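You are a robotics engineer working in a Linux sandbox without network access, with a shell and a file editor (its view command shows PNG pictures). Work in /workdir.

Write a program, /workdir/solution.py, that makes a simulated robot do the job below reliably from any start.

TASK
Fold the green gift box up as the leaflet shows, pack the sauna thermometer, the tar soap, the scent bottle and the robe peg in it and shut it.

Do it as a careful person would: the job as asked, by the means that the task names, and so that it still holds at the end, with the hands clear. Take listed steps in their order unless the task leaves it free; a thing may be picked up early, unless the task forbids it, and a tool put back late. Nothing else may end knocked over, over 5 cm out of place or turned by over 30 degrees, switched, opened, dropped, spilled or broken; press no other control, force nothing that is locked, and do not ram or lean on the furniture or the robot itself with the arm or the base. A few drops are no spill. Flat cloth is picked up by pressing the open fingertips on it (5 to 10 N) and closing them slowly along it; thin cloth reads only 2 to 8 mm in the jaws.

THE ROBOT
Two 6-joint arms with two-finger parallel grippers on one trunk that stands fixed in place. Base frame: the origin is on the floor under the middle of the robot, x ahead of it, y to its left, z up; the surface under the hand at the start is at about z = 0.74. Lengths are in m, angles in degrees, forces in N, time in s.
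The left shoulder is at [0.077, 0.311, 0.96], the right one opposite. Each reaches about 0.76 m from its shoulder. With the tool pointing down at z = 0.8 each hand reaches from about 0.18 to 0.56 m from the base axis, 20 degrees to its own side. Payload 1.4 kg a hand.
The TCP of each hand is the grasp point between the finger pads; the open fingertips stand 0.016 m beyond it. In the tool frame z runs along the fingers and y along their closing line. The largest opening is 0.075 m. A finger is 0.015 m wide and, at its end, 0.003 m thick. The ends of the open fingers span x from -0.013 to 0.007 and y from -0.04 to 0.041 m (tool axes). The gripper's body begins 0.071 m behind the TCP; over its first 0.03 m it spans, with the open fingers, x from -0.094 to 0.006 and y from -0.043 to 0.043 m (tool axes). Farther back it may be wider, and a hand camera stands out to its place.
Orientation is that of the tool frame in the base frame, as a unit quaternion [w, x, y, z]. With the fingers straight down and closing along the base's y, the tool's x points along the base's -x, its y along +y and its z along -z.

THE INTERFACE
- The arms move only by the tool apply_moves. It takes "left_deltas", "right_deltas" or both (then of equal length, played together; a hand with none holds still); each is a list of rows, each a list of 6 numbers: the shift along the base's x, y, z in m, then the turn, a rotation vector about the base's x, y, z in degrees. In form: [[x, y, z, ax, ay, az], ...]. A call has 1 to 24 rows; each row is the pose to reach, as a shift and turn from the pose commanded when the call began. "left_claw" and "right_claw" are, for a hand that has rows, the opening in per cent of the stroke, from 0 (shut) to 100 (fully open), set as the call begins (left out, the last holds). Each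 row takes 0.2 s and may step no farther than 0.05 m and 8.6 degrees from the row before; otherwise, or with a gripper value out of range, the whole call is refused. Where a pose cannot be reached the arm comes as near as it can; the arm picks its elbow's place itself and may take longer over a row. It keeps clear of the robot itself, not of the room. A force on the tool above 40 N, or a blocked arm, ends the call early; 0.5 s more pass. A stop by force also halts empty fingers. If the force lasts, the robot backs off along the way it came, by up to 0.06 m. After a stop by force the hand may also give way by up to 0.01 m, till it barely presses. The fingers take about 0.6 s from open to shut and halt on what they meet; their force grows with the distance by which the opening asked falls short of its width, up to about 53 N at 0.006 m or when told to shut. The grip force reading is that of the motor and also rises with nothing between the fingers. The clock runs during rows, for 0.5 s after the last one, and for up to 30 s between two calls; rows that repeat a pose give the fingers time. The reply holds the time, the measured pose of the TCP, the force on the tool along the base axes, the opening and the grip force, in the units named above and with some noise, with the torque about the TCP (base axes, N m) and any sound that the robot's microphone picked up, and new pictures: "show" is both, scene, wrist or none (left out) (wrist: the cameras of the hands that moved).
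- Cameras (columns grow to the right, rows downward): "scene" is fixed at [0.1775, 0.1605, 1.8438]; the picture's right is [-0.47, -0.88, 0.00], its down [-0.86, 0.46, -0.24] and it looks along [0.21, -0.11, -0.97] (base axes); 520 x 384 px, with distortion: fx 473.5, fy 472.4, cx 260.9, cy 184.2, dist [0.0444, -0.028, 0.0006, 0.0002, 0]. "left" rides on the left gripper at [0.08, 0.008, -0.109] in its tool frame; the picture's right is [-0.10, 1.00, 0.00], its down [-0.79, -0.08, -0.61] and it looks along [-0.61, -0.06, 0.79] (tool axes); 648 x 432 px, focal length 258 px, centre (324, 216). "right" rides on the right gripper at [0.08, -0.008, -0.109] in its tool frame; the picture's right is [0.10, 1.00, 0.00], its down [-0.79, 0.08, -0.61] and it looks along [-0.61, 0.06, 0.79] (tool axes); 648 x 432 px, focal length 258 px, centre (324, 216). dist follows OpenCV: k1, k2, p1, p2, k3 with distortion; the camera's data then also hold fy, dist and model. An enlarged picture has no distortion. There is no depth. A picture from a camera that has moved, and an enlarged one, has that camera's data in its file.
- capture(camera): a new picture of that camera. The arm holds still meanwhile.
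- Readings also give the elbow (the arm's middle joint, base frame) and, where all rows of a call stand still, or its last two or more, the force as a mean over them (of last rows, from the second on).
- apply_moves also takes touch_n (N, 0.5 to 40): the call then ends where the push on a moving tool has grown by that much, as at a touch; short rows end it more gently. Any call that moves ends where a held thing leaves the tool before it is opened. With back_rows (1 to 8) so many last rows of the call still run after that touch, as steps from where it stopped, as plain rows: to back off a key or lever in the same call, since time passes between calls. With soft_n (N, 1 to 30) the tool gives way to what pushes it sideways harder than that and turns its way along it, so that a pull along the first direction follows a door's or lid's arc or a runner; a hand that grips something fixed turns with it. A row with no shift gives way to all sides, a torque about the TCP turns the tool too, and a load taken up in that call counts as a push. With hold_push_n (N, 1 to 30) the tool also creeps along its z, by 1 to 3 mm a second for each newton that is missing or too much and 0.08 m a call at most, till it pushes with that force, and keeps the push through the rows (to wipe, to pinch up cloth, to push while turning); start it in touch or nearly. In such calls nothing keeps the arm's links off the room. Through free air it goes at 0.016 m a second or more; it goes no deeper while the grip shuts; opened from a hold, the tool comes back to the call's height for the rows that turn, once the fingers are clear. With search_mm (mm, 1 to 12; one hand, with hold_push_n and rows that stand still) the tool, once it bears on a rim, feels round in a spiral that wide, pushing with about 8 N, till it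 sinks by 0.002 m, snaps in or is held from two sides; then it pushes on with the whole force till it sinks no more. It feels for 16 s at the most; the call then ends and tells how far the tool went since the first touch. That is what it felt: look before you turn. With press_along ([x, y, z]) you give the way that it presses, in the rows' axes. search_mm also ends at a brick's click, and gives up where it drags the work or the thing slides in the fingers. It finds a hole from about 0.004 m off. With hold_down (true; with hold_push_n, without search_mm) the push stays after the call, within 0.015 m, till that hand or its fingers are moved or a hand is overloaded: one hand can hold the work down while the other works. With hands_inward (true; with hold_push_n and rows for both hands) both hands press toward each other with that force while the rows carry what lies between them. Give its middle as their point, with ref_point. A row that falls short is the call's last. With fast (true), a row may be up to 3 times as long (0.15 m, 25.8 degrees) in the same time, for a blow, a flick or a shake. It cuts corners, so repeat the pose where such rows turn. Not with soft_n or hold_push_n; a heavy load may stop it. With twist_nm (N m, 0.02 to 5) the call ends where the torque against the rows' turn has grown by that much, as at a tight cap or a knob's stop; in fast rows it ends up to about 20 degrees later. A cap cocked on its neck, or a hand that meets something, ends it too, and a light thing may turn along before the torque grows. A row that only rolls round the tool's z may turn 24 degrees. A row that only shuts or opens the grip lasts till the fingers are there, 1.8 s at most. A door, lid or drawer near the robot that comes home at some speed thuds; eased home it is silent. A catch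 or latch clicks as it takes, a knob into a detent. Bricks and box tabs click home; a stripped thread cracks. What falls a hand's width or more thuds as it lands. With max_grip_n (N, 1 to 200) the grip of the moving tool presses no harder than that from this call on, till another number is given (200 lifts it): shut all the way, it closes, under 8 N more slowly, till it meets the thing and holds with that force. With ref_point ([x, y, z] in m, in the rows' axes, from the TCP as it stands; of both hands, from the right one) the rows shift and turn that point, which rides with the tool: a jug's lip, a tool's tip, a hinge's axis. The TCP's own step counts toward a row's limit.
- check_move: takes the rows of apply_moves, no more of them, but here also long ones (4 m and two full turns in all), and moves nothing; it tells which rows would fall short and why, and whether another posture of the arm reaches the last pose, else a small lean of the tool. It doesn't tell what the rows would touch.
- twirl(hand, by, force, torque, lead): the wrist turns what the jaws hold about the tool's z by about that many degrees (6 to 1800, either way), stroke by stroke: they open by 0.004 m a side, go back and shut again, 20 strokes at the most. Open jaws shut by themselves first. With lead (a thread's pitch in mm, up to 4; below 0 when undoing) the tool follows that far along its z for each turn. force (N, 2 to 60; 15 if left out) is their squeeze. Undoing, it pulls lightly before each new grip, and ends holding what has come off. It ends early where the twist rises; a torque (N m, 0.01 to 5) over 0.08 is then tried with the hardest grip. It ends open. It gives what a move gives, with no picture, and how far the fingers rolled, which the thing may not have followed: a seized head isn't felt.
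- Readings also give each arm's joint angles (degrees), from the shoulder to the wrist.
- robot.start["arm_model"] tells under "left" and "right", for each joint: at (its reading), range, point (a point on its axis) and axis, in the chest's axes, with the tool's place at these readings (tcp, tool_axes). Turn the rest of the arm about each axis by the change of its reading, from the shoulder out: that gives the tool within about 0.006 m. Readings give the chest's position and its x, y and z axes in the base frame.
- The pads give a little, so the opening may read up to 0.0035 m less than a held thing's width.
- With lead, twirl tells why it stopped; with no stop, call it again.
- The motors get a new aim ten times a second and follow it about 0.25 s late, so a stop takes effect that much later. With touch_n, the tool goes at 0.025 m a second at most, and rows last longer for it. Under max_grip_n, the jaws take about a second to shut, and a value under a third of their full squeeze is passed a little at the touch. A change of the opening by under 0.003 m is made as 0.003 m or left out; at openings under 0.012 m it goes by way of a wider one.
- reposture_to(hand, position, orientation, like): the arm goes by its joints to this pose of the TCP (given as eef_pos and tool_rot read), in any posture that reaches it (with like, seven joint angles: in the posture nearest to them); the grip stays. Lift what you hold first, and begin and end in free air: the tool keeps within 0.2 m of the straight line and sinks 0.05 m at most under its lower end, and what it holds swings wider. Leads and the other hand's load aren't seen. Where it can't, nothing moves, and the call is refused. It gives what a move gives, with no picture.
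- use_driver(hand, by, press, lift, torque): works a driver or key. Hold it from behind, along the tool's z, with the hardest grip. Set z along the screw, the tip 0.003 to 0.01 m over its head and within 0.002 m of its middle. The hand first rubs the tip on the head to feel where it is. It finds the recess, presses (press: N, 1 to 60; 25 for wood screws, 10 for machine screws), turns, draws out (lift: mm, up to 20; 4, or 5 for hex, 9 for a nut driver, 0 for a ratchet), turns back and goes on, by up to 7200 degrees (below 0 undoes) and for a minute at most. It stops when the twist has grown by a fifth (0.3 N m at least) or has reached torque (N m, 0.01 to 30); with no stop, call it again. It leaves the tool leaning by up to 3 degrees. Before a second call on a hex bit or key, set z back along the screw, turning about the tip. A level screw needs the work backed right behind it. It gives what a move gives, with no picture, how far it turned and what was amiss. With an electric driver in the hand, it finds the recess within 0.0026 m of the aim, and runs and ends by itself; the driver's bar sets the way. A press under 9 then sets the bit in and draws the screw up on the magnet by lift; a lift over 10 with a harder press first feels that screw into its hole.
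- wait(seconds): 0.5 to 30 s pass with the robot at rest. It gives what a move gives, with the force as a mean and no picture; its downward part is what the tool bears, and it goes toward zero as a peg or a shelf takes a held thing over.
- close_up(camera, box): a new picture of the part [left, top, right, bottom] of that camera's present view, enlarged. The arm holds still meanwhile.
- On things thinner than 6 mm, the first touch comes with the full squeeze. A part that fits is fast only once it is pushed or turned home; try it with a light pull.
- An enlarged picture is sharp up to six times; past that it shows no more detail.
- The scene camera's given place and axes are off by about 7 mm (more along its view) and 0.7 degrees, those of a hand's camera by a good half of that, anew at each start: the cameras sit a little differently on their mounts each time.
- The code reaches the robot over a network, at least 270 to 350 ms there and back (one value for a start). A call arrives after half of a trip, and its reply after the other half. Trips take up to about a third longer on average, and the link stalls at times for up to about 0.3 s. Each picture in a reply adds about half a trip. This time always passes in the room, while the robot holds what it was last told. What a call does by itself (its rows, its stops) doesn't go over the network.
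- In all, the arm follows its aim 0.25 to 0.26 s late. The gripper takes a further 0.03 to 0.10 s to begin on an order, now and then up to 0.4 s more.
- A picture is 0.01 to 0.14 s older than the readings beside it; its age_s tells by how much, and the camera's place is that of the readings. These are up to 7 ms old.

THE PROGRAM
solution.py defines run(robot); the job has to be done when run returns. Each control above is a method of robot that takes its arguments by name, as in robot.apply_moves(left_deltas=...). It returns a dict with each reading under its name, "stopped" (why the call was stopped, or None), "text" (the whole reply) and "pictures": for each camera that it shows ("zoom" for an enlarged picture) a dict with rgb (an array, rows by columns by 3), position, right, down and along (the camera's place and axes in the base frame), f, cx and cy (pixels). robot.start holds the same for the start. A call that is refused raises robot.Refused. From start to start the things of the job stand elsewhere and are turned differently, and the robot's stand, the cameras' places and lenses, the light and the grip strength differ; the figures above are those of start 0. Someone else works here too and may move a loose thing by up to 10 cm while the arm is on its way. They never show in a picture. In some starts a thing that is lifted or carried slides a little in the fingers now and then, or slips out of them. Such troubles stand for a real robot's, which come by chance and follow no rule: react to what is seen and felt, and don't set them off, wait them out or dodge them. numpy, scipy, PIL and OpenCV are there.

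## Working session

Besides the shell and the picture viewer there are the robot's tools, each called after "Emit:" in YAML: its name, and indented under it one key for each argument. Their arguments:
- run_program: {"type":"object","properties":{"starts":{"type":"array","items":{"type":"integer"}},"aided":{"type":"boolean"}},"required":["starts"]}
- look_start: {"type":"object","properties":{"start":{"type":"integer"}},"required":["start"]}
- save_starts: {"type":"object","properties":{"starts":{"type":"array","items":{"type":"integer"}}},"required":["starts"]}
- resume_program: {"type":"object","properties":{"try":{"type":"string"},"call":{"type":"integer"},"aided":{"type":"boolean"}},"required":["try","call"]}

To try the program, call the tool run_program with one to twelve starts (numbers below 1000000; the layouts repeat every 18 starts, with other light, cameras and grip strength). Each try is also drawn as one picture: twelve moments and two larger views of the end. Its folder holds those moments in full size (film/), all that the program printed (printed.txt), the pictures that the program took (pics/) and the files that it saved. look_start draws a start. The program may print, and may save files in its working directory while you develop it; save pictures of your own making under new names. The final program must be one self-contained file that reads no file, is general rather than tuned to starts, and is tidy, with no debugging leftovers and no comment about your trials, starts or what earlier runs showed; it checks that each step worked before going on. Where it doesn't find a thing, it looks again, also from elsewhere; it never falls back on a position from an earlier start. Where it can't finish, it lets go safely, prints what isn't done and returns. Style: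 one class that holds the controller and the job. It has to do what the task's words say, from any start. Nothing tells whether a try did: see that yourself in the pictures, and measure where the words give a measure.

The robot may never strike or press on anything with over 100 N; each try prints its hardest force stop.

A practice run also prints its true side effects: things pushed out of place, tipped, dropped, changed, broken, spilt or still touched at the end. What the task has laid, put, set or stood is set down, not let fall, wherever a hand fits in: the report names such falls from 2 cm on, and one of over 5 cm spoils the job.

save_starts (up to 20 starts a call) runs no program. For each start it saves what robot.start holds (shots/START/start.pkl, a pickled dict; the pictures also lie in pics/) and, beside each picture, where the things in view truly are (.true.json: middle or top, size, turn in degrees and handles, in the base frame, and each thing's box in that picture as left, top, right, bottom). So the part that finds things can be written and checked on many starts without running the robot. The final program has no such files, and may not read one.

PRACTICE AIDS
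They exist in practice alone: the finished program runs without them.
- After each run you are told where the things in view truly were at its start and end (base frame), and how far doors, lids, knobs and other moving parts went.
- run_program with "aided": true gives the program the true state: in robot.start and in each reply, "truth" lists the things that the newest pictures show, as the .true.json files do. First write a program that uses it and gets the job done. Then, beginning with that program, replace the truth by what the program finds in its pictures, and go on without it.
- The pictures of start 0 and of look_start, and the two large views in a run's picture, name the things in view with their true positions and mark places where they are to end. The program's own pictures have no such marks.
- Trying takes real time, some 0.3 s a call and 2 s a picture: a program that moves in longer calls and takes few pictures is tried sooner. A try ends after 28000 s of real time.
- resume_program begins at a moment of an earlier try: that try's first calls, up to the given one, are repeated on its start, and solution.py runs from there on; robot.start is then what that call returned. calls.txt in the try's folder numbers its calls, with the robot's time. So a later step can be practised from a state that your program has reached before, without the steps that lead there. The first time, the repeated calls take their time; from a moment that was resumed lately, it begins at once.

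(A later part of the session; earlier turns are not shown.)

```bash
cd /workdir; cat src/30_see.py
```

```text
    # ------------------------------------------------------------------ seeing the box

    @staticmethod
    def drawn(view, angles):
        """The mask of the box's green faces in a picture; view is the box frame in the camera's frame."""
        mask, frames = np.zeros((432, 648), np.uint8), list(panel_frames(angles).values())[1:]
        for number in np.argsort([frame[2] @ [*face.mean(0), 1] for frame, (face, _) in zip(frames, POLYGONS)]):
            frame, (face, cuts) = view @ frames[number], POLYGONS[number]
            for corners, colour in ((cuts, 0), (face[None] + Z * CARD * (frame[:3, 2] @ frame[:3, 3] < 0), 1)):
                pixels = np.clip(project(apply(frame, corners)) - .5, -4000, 4000) * 8
                cv2.fillPoly(mask, pixels.astype(np.int32), colour, shift=3)
        return mask

    @staticmethod
    def rim_pixels(view, angles, numbers, points):
        """Pixels of points on numbered panels, on the faces that are turned to the camera."""
        frames = (view @ np.array(list(panel_frames(angles).values())[1:]))[numbers]
        facing = (frames[:, :3, 2] * frames[:, :3, 3]).sum(1, keepdims=True) < 0
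        return project((frames[:, :3, :3] @ (points + facing * Z * CARD)[..., None])[..., 0] + frames[:, :3, 3])

    def outline(self, view, angles):
        """The rim points that lie on the box's outline in a picture, their pixels and outward normals."""
        mask, pixels = self.drawn(view, angles), self.rim_pixels(view, angles, RIM_PANEL, RIM)
        way = self.rim_pixels(view, angles, RIM_PANEL, RIM + RIM_WAY * .001) - pixels
        normals = way[:, ::-1] * [1, -1] / (np.linalg.norm(way, axis=1, keepdims=True) + 1e-9)
        steps = np.array([2.5, 4, 6])[:, None] * normals[:, None]
        ahead, behind = (~sample(mask, pixels[:, None] + sign * steps).any(1) for sign in (1, -1))
        normals[behind] *= -1
        keep = (ahead != behind) & in_picture(pixels) & (np.linalg.norm(way, axis=1) > .15)
        return RIM_PANEL[keep], RIM[keep], pixels[keep], normals[keep]

    @staticmethod
    def edge_strengths(photo, pixels, normals, steps):
        """How sharply green card gives way to table at each step along the normals."""
        if not hasattr(photo, 'green'):
            photo.green = cv2.GaussianBlur(greenness(photo.rgb), (0, 0), .7)
            photo.red = cv2.GaussianBlur(photo.rgb[..., 0] - photo.rgb[..., 1], (0, 0), .6)
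        spots = pixels[:, None] + normals[:, None] * steps[:, None]
        out = normals[:, None]
        rise = sample(photo.red, spots + out) - sample(photo.red, spots - out)
        card = sample(photo.green, spots - 3 * out) > .06
        table = sample(photo.green, spots + 3 * out) < -.02
        return rise * (card & table & in_picture(spots + 3 * out, 1))

    def fit(self, photos, scene, spread, most):
        """Fits the box's outline to photos.

        scene maps the unknowns, which are zero to within spread, to the box frame in each camera's frame
        and to the creases' angles. The outline may be off by most pixels. Gives the unknowns, their
        covariance and the number of points that fit.
        """
        values = np.zeros(len(spread))
        for reach in (reach for reach in (60, 45, 30, 20, 12, 8, 5, 3, 3) if reach <= most):
            views, angles = scene(values)
            matches, expected = [], 0
            for photo, view in zip(photos, views):
                numbers, points, pixels, normals = self.outline(view, angles)
                steps = np.arange(-reach, reach + .1, .5)
                strength = (self.edge_strengths(photo, pixels, normals, steps) if len(points)
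                            else np.zeros((0, len(steps))))
                best = np.clip(strength.argmax(1), 1, len(steps) - 2)
                low, peak, high = (strength[np.arange(len(best)), best + index] for index in (-1, 0, 1))
                offset = steps[best] + np.clip((low - high) / np.minimum(low - 2 * peak + high, -1e-6), -1, 1) / 4
                matches.append([part[peak > 8] for part in (numbers, points, pixels + normals * offset[:, None],
                                                            normals)])

            def misses(guess):
                views, angles = scene(guess)
                return np.concatenate([((target - self.rim_pixels(view, angles, numbers, points)) * normals).sum(1)
                                       for view, (numbers, points, target, normals) in zip(views, matches)])

            miss = misses(values)
            slopes = np.array([(miss - misses(values + step)) * 100 for step in np.diag(spread) / 100]).T
            for _ in range(4):
                weight = 1 / (1 + (miss / max(.6, reach / 5)) ** 2)
                normal = slopes.T @ (slopes * weight[:, None]) + np.eye(len(spread))
                values = values + spread * np.linalg.solve(normal, slopes.T @ (weight * miss) - values / spread)
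                miss = misses(values)
        return values, np.linalg.inv(normal) * np.outer(spread, spread), int((np.abs(miss) < 1).sum())

    def fit_blank(self, photo, box, most=60):
        """Finds the flat blank in the camera's own frame; gives the number of points that fit."""
        guess = inverse(self.camera(photo)) @ box

        def scene(values):
            return [pose(rotation(values[3:]), values[:3]) @ guess], {}

        values, photo.doubt, count = self.fit([photo], scene, np.repeat([.02, 6], 3), most)
        photo.view = scene(values)[0][0]
        return count

    def from_above(self, photo, image, height=0):
        """An image of a photo's size laid out on the table, and which cells it shows."""
        points = apply(inverse(self.camera(photo)), GRID + Z * height)
        pixels = np.clip(project(points), -99, 999)
        free = sample(self.unhidden(photo), pixels) > 0
        return sample(image, pixels), in_picture(pixels) & free & (points[..., 2] > .05)

    def unhidden(self, photo):
        """The mask of the pixels that the hand's own gripper leaves free."""
        if not hasattr(photo, 'free'):
            photo.free = np.ones((432, 648), np.uint8)
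            photo.free[305:, 185:490] = 0
            for side in (-1, 1):
                finger = [(x, side * (photo.width / 2 + y), TIP[2, 3] - depth)
                          for depth, thick in ((-.003, .006), (.03, .014), (.05, .024), (.075, .03))
                          for x in (.009, -.009 - 1.2 * depth) for y in (-.003, thick)]
                corners = project(apply(inverse(self.arms[photo.hand].mount), finger))
                cv2.fillConvexPoly(photo.free, cv2.convexHull(corners.astype(np.int32)), 0)
        return photo.free

    def share(self, photos, colour, height=0):
        """For each cell, in what share of the photos it shows a colour, and in how many it is seen."""
        votes = views = 0
        for photo in photos:
            green, warm = greenness(photo.rgb), warmth(photo.rgb)
            shows = {'green': green > .08, 'white': (np.abs(green) < .08) & (warm < .075),
                     'table': (green < -.015) & (green > -.13) & (warm > .085)}[colour]
            shows, seen = self.from_above(photo, shows.astype(np.float32), height)
            votes, views = votes + shows * seen, views + seen
        return (votes / (views + .5)).astype(np.float32), views

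    def find_leaflet(self, photos):
        """The leaflet's frame, or None."""
        rows = [(self.share(photos, colour, apply(LEAFLET_LEAN, [0, 0, up])[2])[0],
                 apply(LEAFLET_LEAN, [[0, y, up] for y in places]) + X * ahead)
                for (ahead, up), colour, places in LEAFLET_ROWS]
        found, best = None, .4 * sum(len(points) for _, points in rows)
        for yaw in np.arange(-90, 91, 1.5):
            score = 0
            for image, points in rows:
                for down, right in apply(pose(rotation(Z * yaw)), points)[:, :2] / CELL:
                    score = score + cv2.warpAffine(image, np.array([[1, 0, -right], [0, 1, -down]]), (400, 250))
            if score.max() > best:
                found, best = on_table(*GRID.reshape(-1, 3)[score.argmax(), :2], yaw) @ LEAFLET_LEAN, score.max()
        return found

    def map_table(self, photos):
        """For each cell, how far it is from anything that is neither table nor the blank."""
        share, views = self.share(photos, 'table')
        blank = cv2.dilate(self.footprint(self.first_box, {}), np.ones((7, 7)))
        table = ndimage.binary_closing((share * (views + .5) > .6) | (blank > 0), iterations=2)
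        labels = ndimage.label(ndimage.binary_opening(table, iterations=3))[0]
        table = labels == labels[cells(self.first_box[:3, 3])]
        if self.leaflet is not None:
            behind = apply(LEAFLET_LEAN @ inverse(self.leaflet), GRID)
            table &= (behind[..., 0] < 0) | (np.abs(behind[..., 1]) > LEAFLET[1, 1])
        return ndimage.distance_transform_edt(np.pad(ndimage.binary_fill_holes(table), 1))[1:-1, 1:-1] * CELL

    @staticmethod
    def footprint(box, angles, names=PANELS):
        """The cells of the table that these panels cover."""
        mask = np.zeros(GRID.shape[:2], np.uint8)
        frames = panel_frames(angles)
        for name in names:
            corners = apply(box @ frames[name], np.pad(PANELS[name].outline, ((0, 0), (0, 1))))
            cv2.fillPoly(mask, [np.round((corners - GRID[0, 0])[:, 1::-1] / CELL).astype(np.int32)], 1)
        return mask

    def survey(self, further=False):
        """Photos of the whole table from both hands; further ones are taken from elsewhere."""
        stops = (((.2, .5, 70, 0), (.14, .54, 115, 0), (.45, .52, 20, 25), (.42, .3, -10, 30), (.34, .14, -50, 10))
                 if further else ((.27, .2, 0, 0), (.36, .2, 0, 22), (.38, .45, 10, 16), (.26, .47, 60, 0)))
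        photos = []
        for x, y, yaw, tilt in stops:
            goals = {hand: tool([x, y * side, TABLE + .26], yaw * side, tilt, yaw * side) for hand, side in SIDE.items()}
            goals = {hand: goal if self.reaches(hand, goal) else self.rest(hand) for hand, goal in goals.items()}
            self.travel(goals, {L: 0, R: 0}, hold=2)
            photos += [self.photo(L), self.photo(R)]
        return photos

    def find_blank(self, photos):
        """The flat blank's pose, or None."""
        evidence = np.sign(self.share(photos, 'green')[0] - self.share(photos, 'table')[0])
        scores = []
        for yaw in range(0, 360, 4):
            mask = self.footprint(on_table(*GRID[125, 200, :2], yaw), {})[35:216, 110:291]
            score = cv2.filter2D(evidence, -1, 2. * mask - cv2.dilate(mask, np.ones((9, 9))))
            scores.append((score.max() / mask.sum(), yaw, GRID.reshape(-1, 3)[score.argmax()]))
        best = max(scores, key=lambda entry: entry[0])
        other = max((entry for entry in scores if abs((entry[1] - best[1]) % 360 - 180) < 30),
                    key=lambda entry: entry[0])
        found, most = None, 150
        for _, yaw, place in (best, other):
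            counts = [self.fit_blank(photo, on_table(*place[:2], yaw)) for photo in photos[:4]]
            if sum(counts) > most:
                most, photo = sum(counts), photos[np.argmax(counts)]
                box = self.camera(photo) @ photo.view
                found = on_table(*box[:2, 3], heading(box[:, 0]))
        return found

    # ------------------------------------------------------------------ calibration

    def sight_fingertips(self, hand):
        """Notes the directions in which the hand's camera sees its open fingertips."""
        arm = self.arms[hand]
        picture = self.robot.close_up(camera=arm.name, box=[216, 130, 432, 274])['pictures']['zoom']
        image = cv2.GaussianBlur(self.straightened(hand, picture), (0, 0), .75)
        centre = np.array([image.shape[1] - picture['cx'] if self.mirrored else picture['cx'], picture['cy']])
        zoom = picture['f'] / FOCAL
        arm.apexes = np.array([(APEX + Y * arm.width / 2) * [1, side, 1] for side in (-1, 1)])
        arm.sights = []
        for column, row in centre + (project(apply(inverse(arm.mount), arm.apexes)) - CENTRE) * zoom:
            left, top = int(max(0, column - 24 * zoom)), int(max(0, row - 24 * zoom))
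            window = image[top:int(row + 34 * zoom), left:int(column + 24 * zoom)]
            grey = (np.abs(greenness(window)) < .09) & (window[..., 1] < 1.45 * arm.white[1] + 12)
            labels = ndimage.label(ndimage.binary_opening(grey, np.ones((3, 3))))[0]
            rows, columns = np.nonzero(labels == np.bincount(labels[-1], labels[-1] > 0).argmax())
            apex = [left + columns[rows < rows.min() + 2.5 * zoom].mean() + .5, top + rows.min()]
            arm.sights.append((apex - centre) / zoom + CENTRE)

    def blank_photos(self, hand, count, chance):
        """Photos of the flat blank from varied postures of one arm."""
        photos, side = [], SIDE[hand]
        spots = (tool(apply(self.box, [0, y, .07]), -60 * side, tilt, -60 * side)
                 for tilt in (0, 20, 40) for y in (.07, .15, 0, .22, -.05, .28))
        self.travel({hand: next((spot for spot in spots if self.reaches(hand, spot, .03)), self.rest(hand))},
                    {hand: STROKE}, hold=2)
        self.sight_fingertips(hand)
        for _ in range(3000):
            place = apply(self.box, chance.uniform([-.13, -.12, .07], [.13, .22, .13]))
            goal = tool(place, chance.uniform(-135, 45) * side, chance.uniform(0, 35), chance.uniform(0, 360))
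            if place[1] * side < -.12 or not self.reaches(hand, goal, .035):
                continue
            view = inverse(goal @ inverse(TIP) @ self.arms[hand].mount) @ self.box
            pixels = self.outline(view, {})[2]
            if (pixels[:, 1] < 230).sum() < 170:
                continue
            self.travel({hand: goal}, {hand: 0}, hold=2)
            photos.append(self.photo(hand))
            if len(photos) == count:
                break
        self.park(hand)
        return photos

    def calibrate(self, photos, most):
        """Finds the joints' offsets, the cameras' mounts, the arms' bases and the blank's pose.

        Gives how many of the photos then agree.
        """
        box = self.box
        photos = [photo for photo in photos if self.fit_blank(photo, box, most) > 80]
        spread = np.r_[np.tile(np.repeat([2.5, .0045, .45, .005], [6, 3, 3, 3]), 2), .05, .05, 10]
        least = np.diag(np.repeat([.0005, .09], 3) ** 2)
        whiten = [np.linalg.inv(np.linalg.cholesky(.3 * photo.doubt + least)) for photo in photos]

        def misses(scaled):
            values = scaled * spread
            self.box = box @ pose(rotation(Z * values[32]), (*values[30:32], 0))
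            parts = [scaled]
            for hand, own in ((L, values[:15]), (R, values[15:30])):
                arm = self.arms[hand]
                arm.joints = arm.joints + own[:6] - arm.offset
                arm.offset, arm.base = own[:6], shift(*own[12:])
                arm.mount = MOUNT[hand] @ pose(rotation(own[9:12]), own[6:9])
                parts.append((project(apply(inverse(arm.mount), arm.apexes)) - arm.sights).ravel() / .26)
            for photo, weights in zip(photos, whiten):
                error = photo.view @ inverse(self.box) @ self.camera(photo)
                parts.append(weights @ np.r_[error[:3, 3], rotvec(error)])
            return np.concatenate(parts)

        def slopes(scaled):
            return np.array([misses(scaled + step) - misses(scaled - step) for step in np.eye(33) * .01]).T / .02

        best = least_squares(misses, np.zeros(33), slopes, loss='soft_l1', max_nfev=40)
        self.last_errors = np.abs(misses(best.x)[41:]).reshape(-1, 6).max(1)
        return (self.last_errors < 10).sum()

    # ------------------------------------------------------------------ following the box

    def evidence(self, photo):
        """For each pixel, from 1 for green card to -1 for anything else; grippers count as 0."""
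        green = greenness(photo.rgb)
        gripper = (np.abs(green) < .05) & (warmth(photo.rgb) < .04) & (photo.rgb[..., 1] < 1.6 * self.arms[photo.hand].white[1])
        green = np.clip((green - .04) / .06, -1, 1)
        return (green + cv2.dilate(green, cv2.getStructuringElement(cv2.MORPH_CROSS, (3, 3)))) / 2 * self.unhidden(photo) * ~gripper

    def measure(self, photos, names):
        """Notes the box's pose and the angles of the named creases."""
        views = [inverse(self.camera(photo)) @ self.box for photo in photos]
        evidence = list(map(self.evidence, photos))
        first, ways = np.array([0., 0, 0] + [self.angles[name] for name in names]), np.eye(3 + len(names))
        trades = [ways[3 + names.index(PANELS[name].parent)] - 1.3 * way for name, way in zip(names, ways[3:])
                  if PANELS[name].parent in names and 'ear' not in name]

        def state(values):
            move = pose(rotation(Z * values[2] / 2.5), (*values[:2] / 1000, 0))
            return move, {**self.angles, **dict(zip(names, values[3:]))}

        def cover(values):
            move, angles = state(values)
            return (sum(image[self.drawn(view @ move, angles) > 0].sum() for view, image in zip(views, evidence))
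                    - 15 * np.sqrt(np.abs(values - first)).sum())

        def climb(values, steps, ways):
            best = cover(values)
            for step, way, sign in product(steps, ways, (1, -1)):
                while (better := cover(values + sign * step * way)) > best:
                    values, best = values + sign * step * way, better
            return values

        def scene(changes):
            move, angles = state(values + changes[:len(values)])
            slips = changes[len(values):].reshape(-1, 6)
            return [pose(rotation(slip[3:]), slip[:3]) @ view @ move for slip, view in zip(slips, views)], angles

        values = first
        for _ in range(2):
            values = climb(values, (24, 12, 6, 3), ways[:3])
            for chain in (*CHAINS, *([name] for name in names)):
                chosen = np.isin(['x', 'y', 'yaw', *names], chain)
                angles = range(-48 * chain[0].endswith('ear'), 126, 6) if chosen.sum() == len(chain) else ()
                values = max([values] + [np.where(chosen, angle, values) for angle in angles], key=cover)
            values = climb(values, (8, 4, 2), [*ways, *trades])
        spread = np.r_[np.full(len(values), 4.), np.tile(np.repeat([.0007, .15], 3), len(photos))]
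        move, self.angles = state(values + self.fit(photos, scene, spread, 8)[0][:len(values)])
        self.box = self.box @ move

    def check_box(self, hand, names=()):
        """Makes sure that the box still lies where it was last seen, and notes the named creases' angles."""
        before = self.box
        self.measure([self.photo(hand)], names)
        seen, self.box = self.box, before
        if apart(before, seen)[0] > .008:
            raise RuntimeError('the box is not where it was')

    def observe(self):
        """Looks at the box with both hands and notes its pose and its creases' angles."""
        goals, upright, raised = {}, self.angles['front wall'] > 70, 'lid' in self.loose
        for hand, y in ((L, -.04 if upright and not raised else -.12), (R, .34 if raised else .26)):
            views = (self.over_box([0, y + out * SIDE[hand], up], -yaw * SIDE[hand])
                     for out in (0, .04, -.04) for up in (.17, .14) for yaw in (80, 50))
            goals[hand] = next((view for view in views if self.reaches(hand, view, .02)), self.rest(hand))
        self.travel(goals, {L: STROKE, R: STROKE}, hold=2)
        self.measure([self.photo(L), self.photo(R)], self.loose)
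```

```bash
cd /workdir; cat src/35_things.py src/40_handle.py
```

```text
    # ------------------------------------------------------------------ seeing the things

    def likeness(self, name, photo, guesses, count, blur):
        """How like the thing a photo looks at each guess (x, y, yaw)."""
        model, camera = THINGS[name], self.camera(photo)
        image = cv2.GaussianBlur(photo.tones, (0, 0), .8 * blur * FOCAL / (camera[2, 3] - TABLE))
        known = sample(cv2.GaussianBlur(tones(model.image), (0, 0), blur * 1000), model.points[:count, :2] * 1000 + 70)
        sin, cos = sincos(guesses[:, 2])
        turns = np.array([[cos, sin], [-sin, cos]]).transpose(2, 0, 1) * np.diag(self.flip)[:2, None]
        facing = (model.outward[:count] @ turns @ (camera[:2, 3] - guesses[:, :2])[..., None])[..., 0] > 0
        points = np.dstack([model.points[:count, :2] @ turns + guesses[:, None, :2],
                            TABLE + model.points[:count, 2] * ~facing])
        pixels = np.clip(project(apply(inverse(camera), points)), -99, 999)
        seen = (in_picture(pixels) * sample(self.unhidden(photo), pixels))[..., None].astype(np.float32)
        total = seen.sum(1, keepdims=True) + 1e-6
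        found, known = ((part - (part * seen).sum(1, keepdims=True) / total) * seen
                        for part in (sample(image, pixels), known))
        match = 2 * (found * known).sum((1, 2)) / ((found ** 2 + known ** 2).sum((1, 2)) + .5)
        card, around = sample(photo.card, pixels), model.outward[:count].any(1)
        match += .2 * card[:, around].mean(1) - .7 * np.maximum(card[:, ~around].mean(1) - .1, 0)
        return match * np.minimum(.45 + .7 * seen.mean((1, 2)), 1)

    def spot_thing(self, name, photo, area):
        """The likeness and the guess (x, y, yaw) at which a photo shows the thing best."""
        photo.card = np.float32(greenness(photo.rgb) > .04)
        photo.tones = tones(np.where(photo.card[..., None], WOOD, photo.rgb))
        light = photo.tones[..., 0]
        contrast = cv2.GaussianBlur(np.abs(light - cv2.blur(light, (61, 61))), (0, 0), 7)
        contrast, seen = self.from_above(photo, contrast, .022)
        sight = self.camera(photo)[:3, 3] - GRID
        contrast = (contrast * (seen & area & (sight[..., 2] > .48 * np.linalg.norm(sight, axis=2))))[::2, ::2].ravel()
        if not contrast.any():
            return 0, np.zeros(3)
        places = GRID[::2, ::2, :2].reshape(-1, 2)[np.argsort(-contrast)[:min(1000, np.count_nonzero(contrast))]]
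        turning = not THINGS[name].round
        guesses = np.array([[*place, yaw] for place in places for yaw in range(0, 1 + 359 * turning, 15)])
        scores = self.likeness(name, photo, guesses, 120, .0035)
        steps = (np.array(list(np.ndindex(5, 5, 5))) - 2) * [1, 1, 1500 * turning]
        found = []
        for _ in range(4):
            guess = guesses[scores.argmax()]
            scores[(np.abs(guesses - guess) < [.02, .02, 40]).all(1)] = 0
            for size in (.003, .0015, .0007):
                fine = self.likeness(name, photo, guess + steps * size, None, size + .0005)
                guess = guess + steps[fine.argmax()] * size
            found.append((fine.max(), guess))
        return max(found, key=lambda entry: entry[0])

    def find_thing(self, name, photos, around=None):
        """The thing's pose on the table or around a place, or None."""
        area = self.room > 0 if around is None else np.linalg.norm(GRID - around, axis=2) < .14
        for other, place in self.things.items():
            if other != name and place is not None:
                area &= np.linalg.norm(GRID - place[:3, 3], axis=2) > .03
        scores, guesses = map(np.array, zip(*(self.spot_thing(name, photo, area) for photo in photos)))
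        near = np.linalg.norm(guesses[:, None, :2] - guesses[:, :2], axis=2) < .03
        best = np.argmax(near @ np.maximum(scores - .66, 0) ** 2 + scores / 1000)
        self.last_score = scores[best]
        return on_table(*guesses[best]) if scores[best] > .68 else None

    def search(self, names, photos=None):
        """Notes where these things lie; those that one survey doesn't show are sought in others."""
        photos = photos or self.survey()
        for further in (True, False, None):
            self.things.update({name: self.find_thing(name, photos) for name in names})
            names = [name for name in names if self.things[name] is None]
            if not names or further is None:
                break
            photos = self.survey(further)
            self.overview += photos
            self.room = self.map_table(self.overview)
        if names:
            raise Unfinished(f'the {names[0]} is nowhere to be seen')

    # ------------------------------------------------------------------ placing the box

    def over_box(self, place, yaw=0, tilt=0, toward=0):
        """A hand's pose at a place in the box frame; the turns count from the box's far side."""
        return self.box @ tool(place, yaw + 180, tilt, toward + 180)

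    def plan_station(self, wish, angles, spots):
        """The pose nearest to the wish at which the box rests on the table and keeps off the leaflet."""
        frames = panel_frames(angles)
        corners = np.vstack([[*spot, 0] for spot in spots]
                            + [apply(frames[name], face) for name, (face, _) in zip(PANELS, POLYGONS)])
        props = [(x, y, 0) for x, y in ((.1, .08), (.1, -.08), (-.1, .08), (-.1, -.08), (0, .2), (0, -.17))]

        def cost(change):
            box = on_table(*np.add(wish, change))
            short = max(0, .022 - self.room[cells(apply(box, props))].min())
            if self.leaflet is not None:
                short += max(0, .006 - to_block(apply(inverse(self.leaflet) @ box, corners), *LEAFLET).min())
            return np.linalg.norm([*np.divide(change, (.01, .03, 4)), short / .002])

        changes = (np.array(list(np.ndindex(25, 17, 7))) - [18, 8, 3]) * [.005, .01, 3]
        return on_table(*np.add(wish, min(changes, key=cost)))

    def plan_slide(self, hand, end):
        """A pose in the box frame at which a hand can slide the flat blank to its end pose, or None."""
        halfway = blend(self.box, end, .5)
        for tilt, y, x in product((0, 20, 35), (-.15, -.1, -.04) if hand == L else (.27, .22, .17), (0, -.05, .05)):
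            place = apply(halfway, [x, y, CARD + .007 * sincos(tilt)[0]])
            yaw = heading(place - SHOULDER[hand])
            touch = inverse(halfway) @ tool(place, yaw, tilt, yaw)
            if all(self.reaches(hand, box @ touch, .025) and self.room[cells((box @ touch)[:3, 3])] > .015
                   for box in (self.box, end)):
                return touch
        return None

    def slide_blank(self, target):
        """Slides the flat blank toward a pose under the shut fingertips, of both hands if they reach."""
        distance, angle = apart(self.box, target)
        most = min(1.2, .13 / (distance + .004 * angle))
        for hands, part in product(((L, R), (L,), (R,)), (most, most / 2, most / 4)):
            end = blend(self.box, target, part)
            touches = {hand: self.plan_slide(hand, end) for hand in hands}
            if all(touch is not None for touch in touches.values()):
                break
        else:
            raise RuntimeError('no hand can slide the box')
        starts, ends = ({hand: box @ touch for hand, touch in touches.items()} for box in (self.box, end))
        shifts = {hand: (ends[hand] - starts[hand])[:3, 3] for hand in hands}
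        longest = np.linalg.norm(list(shifts.values()), axis=1).max()
        presses = {hand: -Z * (2 + 4 * np.linalg.norm(shifts[hand]) / longest) for hand in hands}
        forces = {hand: presses[hand] + 3.2 * shifts[hand] / longest for hand in hands}
        self.approach(starts, dict.fromkeys(hands, 0))
        self.move({hand: [lifted(starts[hand], .004), pushing(starts[hand], presses[hand])] for hand in hands},
                  step=.02, ramp=3)
        self.move({hand: [pushing(blend(self.box, end, part) @ touches[hand], forces[hand]) for part in (0, .25, .5, .75, 1)]
                   for hand in hands}, step=.008, turn=3, hold=1)
        self.box = blend(self.box, end, .8)
        self.move({hand: [pushing(aim, presses[hand]), aim, self.raised(hand, aim, .07)] for hand, aim in ends.items()},
                  step=.02)

    def wall_grip(self, name, *where):
        """A hand's pose astride a wall that stands."""
        sin, cos = sincos(self.angles[name])
        return self.pad(self.crease(name, *where), 1, .024 * cos / sin - .003 * (name == 'front wall'), .024, 0, 0)[0]

    def shift_box(self, target):
        """Slides the box toward a pose by one of its walls."""
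        walls = ['front wall'] if self.angles['inner wall'] > 75 else [name for name in SIDES_UP if self.angles[name] > 70]
        for part, lean, hand, wall, along, finger in product((1, .5, .25), (0, 17, -17), SIDE, walls, (0, -.045, .045), (1, -1)):
            start, end = self.wall_grip(wall, along, finger, lean), blend(self.box, target, part)
            stops = [blend(self.box, end, part) @ inverse(self.box) @ start for part in (0, .33, .67, 1)]
            if all(self.reaches(hand, lifted(stop, up), .005) for stop in stops[::3] for up in (0, .04)):
                break
        else:
            raise RuntimeError('no hand can shift the box')
        self.approach({hand: start}, {hand: .03})
        self.go(hand, start)
        self.go(hand, start, jaw=0, grip=25, hold=2)
        self.go(hand, *stops, step=.015, turn=3, hold=1)
        self.box = end
        self.go(hand, stops[-1], stops[-1], jaw=.028, grip=200, hold=2)
        self.go(hand, self.raised(hand, stops[-1], .08), step=.02)

    def place_box(self, station):
        target, act = self.stations[station], self.shift_box if self.angles['far side'] > 70 else self.slide_blank
        self.achieve(None, lambda: act(target), lambda: (np.array(apart(self.box, target)) < (.006, 2.5)).all(), tries=8)

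    def approach(self, aims, jaws, height=.07):
        """Brings hands over their aims at the box; a hand with no aim goes aside."""
        self.travel({hand: self.raised(hand, aims[hand], height) if hand in aims else self.rest(hand)
                     for hand in SIDE}, jaws, hold=1)
        self.check_box(next(iter(aims)))

    # ------------------------------------------------------------------ handling the things

    def packed(self, name):
        x, y, _ = apply(inverse(self.box), self.things[name][:3, 3])
        return abs(x) < .1 and abs(y) < .08 and self.angles['inner wall'] > 60

    def free_room(self, name):
        """For each cell, how much room the thing would have there."""
        room = np.minimum(self.room, ndimage.distance_transform_edt(1 - self.footprint(self.box, self.angles)) * CELL)
        for other, place in self.things.items():
            if other != name:
                room = np.minimum(room, np.linalg.norm(GRID - place[:3, 3], axis=2) - THINGS[other].radius)
        return room - THINGS[name].radius

    def plan_carry(self, name, targets, lift, tilts):
        """The best hand, its pose in the thing's frame, the thing's goal and the lift, or None."""
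        model, place, plans = THINGS[name], self.things[name], []
        for tilt, yaw, hand in product(tilts, range(0, 360, 30 if model.round else 180), SIDE):
            def reachable(frame):
                return all(self.reaches(hand, lifted(frame @ grip, up)) for up in (0, lift))

            grip = tool(model.grip + Z * .007 * abs(sincos(tilt)[0]), yaw, tilt, yaw)
            if np.linalg.norm(place[:3, 3] - SHOULDER[hand]) < .62 and reachable(place):
                twist = np.abs(self.solve(hand, place @ grip) - self.arms[hand].home)[5] / 400
                for cost, spot, turn in targets(hand):
                    goal = pose(rotation(Z * (turn - yaw)), spot)
                    if reachable(goal):
                        plans.append((cost + abs(tilt) / 100 + twist, hand, grip, goal, lift))
                        break
        return min(plans, key=lambda plan: plan[0])[1:] if plans else None

    def plan_pull(self, name):
        """The hand, and its pose on top of a thing that no hand can grip."""
        top = apply(self.things[name], THINGS[name].grip * [2, 0, 0] + Z * THINGS[name].top)
        for tilt, hand, turn in product((20, 0, -20, 30, -35, 40, 50), SIDE, (0, -25, 25, -50, 50)):
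            yaw = heading(top - SHOULDER[hand]) + turn
            touch = tool(top + Z * .005 * abs(sincos(tilt)[0]), yaw, tilt, yaw)
            if self.reaches(hand, touch, 0) and self.reaches(hand, lifted(touch, .04), 0):
                return hand, inverse(self.things[name]) @ touch, None, 0
        raise Unfinished(f'the {name} lies out of reach')

    def pull(self, name, hand, touch):
        """Draws a thing nearer under the shut fingertips."""
        start = self.things[name][:3, 3]
        room = self.free_room(name)

        def cost(end):
            squeeze = np.maximum(.01 - room[cells(np.linspace(start, end, 8)[2:])], 0)
            return abs(np.linalg.norm(end - SHOULDER[hand]) - .42) + 4 * squeeze.mean() + 4 * squeeze[-1]

        ends = [start + rotation(Z * turn) @ X * far for turn in range(0, 360, 15) for far in (.06, .1, .14, .18)]
        end = next(end for end in sorted(ends, key=cost) + [start] if self.reaches(hand, shift(*end - start) @ touch, 0))
        aim, drag = shift(*end - start) @ touch, 1.5 * unit(end - start + Z * 1e-4)
        self.go(hand, lifted(touch, .006), touch, pushing(touch, -4 * Z), jaw=0, ramp=2)
        self.go(hand, pushing(touch, drag - 4 * Z), pushing(aim, drag - 4 * Z), aim, lifted(aim, .04), step=.01)
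        self.things[name] = shift(*end - start) @ self.things[name]

    def carry(self, name, hand, grip, goal, lift):
        model, arm = THINGS[name], self.arms[hand]
        start, end = self.things[name] @ grip, goal @ grip
        self.go(hand, lifted(start, .035), start, jaw=model.width + .026)
        self.go(hand, start, jaw=0, grip=25, hold=3)
        if abs(arm.width - model.width) > .007:
            raise RuntimeError(f'the {name} is not in the fingers')
        self.go(hand, lifted(start, lift))
        self.travel({hand: lifted(end, lift)}, height=end[2, 3] - TABLE + lift, grip=None, step=.025)
        self.things[name] = goal
        self.go(hand, lifted(end, .008), step=.012)
        self.go(hand, pushing(end, -2 * Z), step=.004, hold=1)
        self.go(hand, end, jaw=arm.width + .009, grip=200, hold=2)
        self.go(hand, lifted(end, .03), self.raised(hand, end, .08), step=.012)

    def parking(self, name, hand):
        """Free spots off the box's way for a thing: the cost, the place and the hand's yaw there."""
        reach = np.linalg.norm(GRID - SHOULDER[hand], axis=2)
        cost = (np.linalg.norm(GRID - self.things[name][:3, 3], axis=2) / 4 + 3 * np.maximum(reach - .42, 0)
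                + 8 * np.maximum(.05 - self.free_room(name), 0) + 9 * (reach < .27)
                + 9 * ((GRID[..., 0] < .29) & (np.abs(GRID[..., 1]) < .53))
                + 20 * np.maximum(THINGS[name].radius + .055 - self.aside, 0))[::5, ::5].ravel()
        places = GRID[::5, ::5].reshape(-1, 3)
        return [(cost[index], places[index], heading(places[index] - SHOULDER[hand])) for index in np.argsort(cost)[:25]]

    def bring(self, name, slot=None):
        """Takes a thing to its slot, else to a free spot, else draws it nearer; it is looked at before and after."""
        for _ in range(4):
            place = self.things[name]
            hand, grip, goal, lift = (slot and self.plan_carry(name, slot, .066, (0, 15))
                                      or self.plan_carry(name, cache(partial(self.parking, name)), .042, (0, -15, 15, 30, -30))
                                      or self.plan_pull(name))
            self.travel({hand: self.raised(hand, place @ grip, .09), OTHER[hand]: self.rest(OTHER[hand])},
                        {hand: STROKE}, hold=2)
            self.look_at(name, hand)
            if (np.array(apart(place, self.things[name])) < (.02, 15)).all():
                break
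        else:
            raise RuntimeError(f'the {name} is seen in another place each time')
        if goal is None:
            self.pull(name, hand, self.things[name] @ grip)
        else:
            self.carry(name, hand, grip, goal, lift)
        self.go(hand, self.raised(hand, self.goal(hand), .12), jaw=STROKE, hold=2)
        self.look_at(name, hand)

    def look_at(self, name, hand):
        """Notes where a thing lies that should be under a hand."""
        place = self.find_thing(name, [self.photo(hand)], self.things[name][:3, 3])
        if place is None:
            self.search([name])
        else:
            self.things[name] = place

    def clear_table(self):
        """Moves the things aside that lie where the box will be worked on."""
        boxes = [(blend(self.box, self.stations['far side'], part), {}) for part in (.25, .5, .75)]
        boxes += [(self.stations[station], angles) for station, (_, angles, _) in STATIONS.items()]
        used = np.sum([self.footprint(box, angles) for box, angles in boxes], 0)
        self.aside = ndimage.distance_transform_edt(used == 0) * CELL

        def margin(name):
            return self.aside[cells(self.things[name][:3, 3])] - THINGS[name].radius

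        for name in sorted(THINGS, key=margin, reverse=True):
            self.achieve(f'the {name} is in the way', lambda: self.bring(name), lambda: margin(name) > .035, look=False)

    def pack(self, name):
        def slot(hand):
            yaw = heading(-self.box[:, 0]) - (0 if THINGS[name].round else 90 * SIDE[hand])
            return [(0, apply(self.box, [*SLOTS[name], CARD]), yaw)]

        def done():
            place = inverse(self.box) @ self.things[name]
            askew = 0 if THINGS[name].round else abs(place[0, 0])
            return np.linalg.norm(place[:2, 3] - SLOTS[name]) < .014 and askew < .3

        self.loose = []
        self.achieve(f'the {name} is not packed', lambda: self.bring(name, slot), done)
```

```bash
cd /workdir; cat src/50_fold.py
```

```text
    # ------------------------------------------------------------------ folding the outer panels

    def crease(self, name, along=0, finger=1, lean=0):
        """A crease on the table as a hand works at it: x points out over the flat panel and z up.

        finger is 1 if the finger on the tool's +y is the outer one; lean is about the closing line.
        """
        panel = PANELS[name]
        out = np.cross(Z, panel.axis)
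        frame = pose(np.stack([out, np.cross(Z, out), Z], 1), panel.pivot * [1, 1, 0] + np.abs(panel.axis) * along)
        rim = PANELS['inner wall' if name == 'wall top' else name].outline
        return SimpleNamespace(frame=self.box @ frame, finger=finger, lean=lean,
                               length=(rim @ out[:2]).max() - panel.pivot @ out)

    @staticmethod
    def pad(crease, side, out, up, width, roll, force=(0, 0), torque=0):
        """An aim that puts the outer (side 1) or inner (side -1) fingertip at a spot by a crease."""
        turn = rotation(Y * roll) @ rotation(X * crease.lean) @ np.stack([Y * crease.finger, X * crease.finger, -Z], 1)
        spot = [out, 0, up + .007 * abs(sincos(crease.lean)[0])]
        frame = crease.frame @ pose(turn, spot) @ shift(0, -side * crease.finger * width / 2, 0)
        return pushing(frame, crease.frame[:3, ::2] @ force, apply(crease.frame, spot), -crease.frame[:3, 1] * torque)

    def nip(self, name, hand, *where, inset=.018, press=22, roll=-26):
        """Lifts a flat panel's edge: one finger presses inside the crease and the hand rolls over it."""
        crease = self.crease(name, *where)
        span = inset + crease.length
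        opening = min(STROKE, span + .008)

        def aim(width, roll, force=0, torque=0, up=CARD):
            return self.pad(crease, -1, -inset, up, width, roll, (0, -force), torque)

        self.approach({hand: aim(opening, -5)[0]}, {hand: opening})
        self.go(hand, aim(opening, 2.5, up=.008), aim(opening, 2.5), aim(opening, 2.5, press))
        self.go(hand, aim(span + .001, 3, press), jaw=span - .016, grip=7, hold=1)
        self.go(hand, aim(span, 3, press), grip=10.5)
        width = self.arms[hand].width
        self.go(hand, aim(width, 3, press), aim(width, -2, press, .2), aim(width - .001, roll / 2, press - 1, .3),
                aim(width - .003, roll, press - 5, .3), grip=16, step=.03, turn=7, ramp=9)
        self.go(hand, aim(STROKE, -8, 8), aim(STROKE, -5, up=.008), aim(STROKE, -5, up=.07),
                jaw=STROKE, grip=200, step=.02, turn=8)
        self.angles[name] = 12

    def hold_down(self, hand, spot, force):
        self.go(hand, lifted(spot, .005), spot, pushing(spot, -Z * force), step=.02)

    def lift_off(self, hand):
        spot = self.goal(hand)
        self.go(hand, spot, lifted(spot, .08), step=.025, ramp=8)

    def sweep(self, name, end):
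        """Sweeps a raised panel over to an angle with the outer finger, while the other hand holds the box."""
        recipe, start = EDGES[name], max(10, self.angles[name])
        hand, crease = recipe.sweep[0], self.crease(name, *recipe.sweep[1:])
        spot = tool(apply(self.box, [*recipe.spot, CARD]), *recipe.hold)
        depth = min(.012, crease.length * sincos(start)[0])

        def step(aims, jaw=None, force=recipe.force, **options):
            holds = [pushing(spot, -Z * force - .4 * wrench[:3] * [1, 1, 0]) for _, wrench in aims]
            self.move({hand: aims, OTHER[hand]: holds}, jaw and {hand: jaw}, **{'step': .01, 'ramp': 3, **options})

        def edge(angle, force, gap=0, below=depth):
            sin, cos = sincos(angle)
            return self.pad(crease, 1, crease.length * cos + gap, crease.length * sin - below, STROKE, recipe.rolls[0], force)

        def arc(angle, push, below):
            sin, cos = sincos(angle)
            return edge(angle, (-push * cos - 4 * sin, 4 * cos - push * sin), 0, max(depth, below))

        def face(angle, force):
            sin, cos = sincos(angle)
            radius = crease.length - .01
            return self.pad(crease, 1, radius * cos + CARD / 2 * sin, radius * sin + CARD / 2 * (1 - cos), .03,
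                            np.interp(angle, (90, 150), (0, recipe.rolls[1])), (-force * sin, force * cos))

        self.approach({hand: edge(start, (0, 0), .008)[0], OTHER[hand]: spot}, {hand: STROKE, OTHER[hand]: 0})
        self.hold_down(OTHER[hand], spot, recipe.force)
        step([edge(start, (0, 0), .008, depth - .002), edge(start, (0, -1), .007), edge(start, (-3, -1))]
             + ([edge(start, (-6.5, -1))] if start < 45 else []), step=.015)
        rise = [arc(*stop) for stop in ((15, 8, 0), (25, 6.5, 0), (35, 4, .004), (50, 2.5, .008), (65, 1, .01), (80, 0, .01))
                if stop[0] > start + 3]
        for aims, ramp in ((rise[:2], 1.5), (rise[2:], 3)):
            if aims:
                step(aims, ramp=ramp)
        angle, force = max(80, start), min(5, recipe.push)
        for _ in range(7):
            ahead = min(end, angle + 38)
            step([face((angle + ahead) / 2, force), face(ahead, force if ahead < end else max(force, recipe.push))], .03,
                 recipe.force * (.75 if ahead < 125 else .5))
            out, _, up = apply(inverse(crease.frame) @ self.tip(hand), Y * crease.finger * self.arms[hand].width / 2)
            angle = heading([out, up - .007 * abs(sincos(crease.lean)[0])]) % 360
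            if ahead == end and angle > end - 12:
                break
            force = np.clip(force + (ahead - angle) * .09, 3, 12)
        self.wait(3)
        self.angles[name] = np.interp(end, *SPRING_BACK)
        back = [face(angle, 0) for angle in np.linspace(end - 15, self.angles[name] - 20, 4)]
        step(back + [pushing(self.raised(hand, shift(*crease.frame[:3, 0] * .006) @ back[-1][0], .08), np.zeros(3))],
             force=.4 * recipe.force, step=.015, ramp=6)
        self.lift_off(OTHER[hand])

    def fold_edge(self, name):
        """Folds an outer panel so far over that it springs back to where it should rest."""
        recipe = EDGES[name]
        low, wish = recipe.rest
        end = np.interp(wish, *SPRING_BACK[::-1])
        self.loose = [name] + [other for other, panel in PANELS.items() if panel.parent == name]

        def fold():
            nonlocal end
            self.place_box(recipe.station)
            if self.angles[name] < 20:
                self.nip(name, *recipe.nip)
                self.observe()
            elif self.angles[name] > wish - 30:
                end = min(172, end + (wish - self.angles[name]) / .65)
            self.sweep(name, end)

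        self.achieve(f'the {name} is not folded up', fold, lambda: self.angles[name] >= low)

    # ------------------------------------------------------------------ the ears and the front wall

    def steadying(self, hand):
        """Where a hand holds the blank down while the other works at the far end of the floor."""
        return self.over_box([0, .185, CARD]) if hand == R else self.over_box([0, -.16, CARD], -90, 20, -90)

    def fold_ear(self, name):
        hand, postures = EARS[name]
        panel, postures = PANELS[name], np.transpose(postures)
        signs = np.sign([panel.outline[0, 0], panel.pivot[1]])

        def aim(angle, force=0, gap=.006):
            frame = panel_frames({panel.parent: 90, name: angle})[name]
            spot = [.1015 + np.interp(angle, (0, 70), (.012, .03)),
                    abs(panel.pivot[1]) + np.interp(angle, (10, 70), (.05, .038))]
            turns = (np.interp(angle, postures[0], values) for values in postures[1:])
            return pushing(self.over_box(apply(frame, [*spot * signs, -gap]), *turns), (self.box @ frame)[:3, 2] * force)

        start, spot = self.angles[name] - 3 if self.angles[name] < 0 else 0, self.steadying(OTHER[hand])
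        self.approach({hand: aim(start, 0, .022)[0], OTHER[hand]: spot}, {hand: 0, OTHER[hand]: STROKE})
        self.hold_down(OTHER[hand], spot, 15)
        self.go(hand, aim(start, 0, .022), *map(aim, np.linspace(start, 0, 4)))
        self.go(hand, *(aim(angle, .7) for angle in (*range(15, 166, 15), 170)), step=.012)
        self.wait(2)
        self.go(hand, aim(140), lifted(aim(130)[0], .04))
        self.lift_off(OTHER[hand])
        self.angles[name] = 92

    def nudge(self, name):
        """Pushes a side a little beyond upright, so that it stays upright."""
        sign, inward = np.sign(PANELS[name].pivot[0]), 1 if self.angles[name] < 91 else -1

        def aim(gap, force=0):
            out = .048 * sincos(91 + 6 * inward)[1] + (.006 + gap) * inward
            return pushing(self.over_box([sign * (.1015 + out), .05 if inward > 0 else .02, .038], 70, 10 - 10 * sign, 70),
                           self.box[:3, 0] * -sign * inward * force)

        self.approach({R: aim(.025)[0], L: self.steadying(L)}, {R: 0, L: STROKE})
        self.hold_down(L, self.steadying(L), 15)
        self.go(R, aim(.025), aim(.012), aim(0, 1.5), step=.01, hold=1)
        self.go(R, aim(.02), lifted(aim(.02)[0], .04))
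        self.lift_off(L)
        self.angles[name] = 91

    def fold_ears(self, end):
        """Folds in the two ears of the far or the near side, and sets that side upright."""
        def fold(name):
            self.place_box(end + ' ears')
            self.fold_ear(name)

        self.loose = [*SIDES_UP, *EARS]
        for name in (end + ' front ear', end + ' back ear'):
            self.achieve(f'the {name} is not folded in', partial(fold, name), lambda: self.angles[name] > 78)
        self.achieve(None, partial(self.nudge, end + ' side'), lambda: 87 < self.angles[end + ' side'] < 96)

    def at_front(self, side, out, up, width, roll, force=(0, 0)):
        """An aim for the left hand's outer or inner fingertip by the front crease; lengths are in mm."""
        return self.pad(self.crease('front wall'), side, out / 1000, up / 1000, width / 1000, roll, force)

    def go_front(self, *aims, jaw=None, **options):
        self.go(L, *aims, jaw=jaw and jaw / 1000, **{'step': .012, 'ramp': 3, **options})

    def front_spot(self, name, y):
        """How far a spot on the front panels is from the front crease, in mm, and its angle from the table."""
        _, y, z = apply(panel_frames(self.angles)[name], [0, y, 0]) - PANELS['front wall'].pivot * [1, 1, 0]
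        return 1000 * np.hypot(y, z), heading([-y, z])

    def hook_front(self, radius, start, end):
        """Gets the outer finger under a spot of the front panels and lifts it round the front crease."""
        def aim(angle, push, lift, gap=0):
            sin, cos = sincos(angle)
            below = np.clip(radius * sin - 2.5, 0, 10)
            roll = np.interp(angle, (20, 90), (36, 28))
            return self.at_front(1, radius * cos - below * .65 * cos + 2 * sin + gap, radius * sin - below, 75, roll,
                                 (-push * cos - lift * sin, lift * cos - push * sin))

        lift, low = 230 / radius, -1 if start < 10 else 0
        self.approach({L: aim(start, 0, 0, 16)[0], R: self.floor_hold()}, {L: STROKE, R: 0})
        self.hold_down(R, self.floor_hold(), 20)
        self.go_front(aim(start, 0, 0, 16), aim(start, 0, low, 12), aim(start, 3, low), aim(start, 4, 1))
        self.go_front(*(aim(angle, np.interp(angle, (10, 50), (3.5, 0)), lift) for angle in np.linspace(start, end, 8)[1:]))
        return aim

    def floor_hold(self):
        return self.over_box([0, .045, CARD], 0, 28, 90)

    def over_front(self, angle, width, roll=0, force=6, radius=33):
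        """An aim for the inner fingertip on the inner wall, when that is rolled over by an angle."""
        (sin, cos), (top_sin, top_cos) = sincos(angle), sincos(min(90, .72 * angle))
        return self.at_front(-1, 1.5 * cos - 6.7 * top_sin - radius * sin, 49.6 + 6.7 * top_cos + radius * cos + 1.5 * sin,
                             width, roll, (-force * cos, -force * sin))

    def lift_front(self):
        """Gives the flat front wall its first fold."""
        self.nip('wall top', L, .022, inset=.016, press=24, roll=-30)
        self.observe()
        radius, start = self.front_spot('inner wall', -.183)
        aim = self.hook_front(radius, max(3.5, start), 70)
        self.go_front(aim(55, 0, 1), aim(40, 0, 0), aim(25, 0, 0, 12), lifted(aim(25, 0, 0, 18)[0], .07), step=.02)
        self.lift_off(R)
        self.angles.update(zip(FRONT, (27, 10, 2)))

    def raise_front(self):
        """Raises the front wall and gets the fingers either side of its upper panels."""
        def arc(angle, push, gap=0):
            sin, cos = sincos(angle)
            return self.at_front(-1, radius * cos + 3.5 + gap, radius * sin - min(17, angle / 3), 0, 20,
                                 (-push, push * cos / 3))

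        if self.curl() > 65:
            self.hook_front(*self.front_spot('wall top', -.131), 90)
            for up, width, roll in ((32, 75, 22), (30, 58, 14), (28, 44, 12)):
                self.go_front(self.at_front(1, 2, up, width, roll, (-4, 0)), jaw=width)
            return
        radius, start = self.front_spot('inner wall', -.183)
        self.approach({L: arc(start, 0, 15)[0], R: self.floor_hold()}, {L: 0, R: 0})
        self.hold_down(R, self.floor_hold(), 20)
        self.go_front(arc(start, 0, 15), arc(start, 1),
                      *(arc(angle, 3) for angle in np.linspace(start, 80 + start - self.angles['front wall'], 7)[1:]))
        self.go_front(self.over_front(max(25, self.curl() + 10), 0, 15, 4, 28))
        self.go_front(self.over_front(60, 46, 15, 5, 30), jaw=46, step=.02)

    def curl(self):
        return self.angles['wall top'] + self.angles['inner wall']

    def astride(self, roll, press=0, up=22):
        return self.at_front(0, -3.5, up, 0, roll, (0, -press))

    def roll_front(self):
        """Rolls the inner wall down over the ears and draws it down till its tabs click into their slots."""
        step, astride, clicks = self.go_front, self.astride, self.clicks
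        for angle, width, roll in ((75, 46, 22), (90, 46, 16), (105, 43, 10), (120, 41, 4), (135, 35, 0), (150, 27, 0)):
            if angle > min(self.curl(), 125):
                step(self.over_front(angle, width, roll), jaw=width, grip=20)
        step(self.over_front(165, 18, 0, 4), jaw=18, hold=1)
        step(self.at_front(-1, -16, 17, 18, 0), jaw=0, grip=200, hold=8)
        for _ in range(4):
            step(astride(12), jaw=0, hold=2)
            step(astride(0, 6), hold=1)
            step(astride(-12, 12), hold=2)
            step(astride(-8, 4), astride(0), astride(6), jaw=16, hold=1)
            if self.clicks > clicks + 1:
                break
        step(astride(0), jaw=24, hold=1)
        step(astride(0, 0, 65))
        self.lift_off(R)
        self.angles.update(dict.fromkeys(FRONT, 90))

    def press_front(self):
        """Presses the rolled wall home."""
        self.approach({L: self.astride(0, 0, 51)[0]}, {L: 0})
        self.go_front(self.astride(0, 5, 51), self.astride(0, 21, 51), hold=3)
        self.go_front(self.astride(0, 0, 51), self.astride(0, 0, 70), ramp=6)
        self.loose = ['front wall']
        self.angles.update(dict.fromkeys(FRONT, 90))

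    def fold_front(self):
        def stands():
            return self.angles['front wall'] > 80 and self.curl() > 150

        def act():
            self.loose = FRONT
            self.place_box('near ears')
            if stands():
                self.press_front()
            elif self.front_spot('inner wall', -.183)[1] < 20:
                self.lift_front()
            else:
                self.raise_front()
                self.roll_front()

        self.loose = FRONT
        self.achieve('the front wall is not locked', act, lambda: stands() and self.loose != FRONT, tries=8)
```

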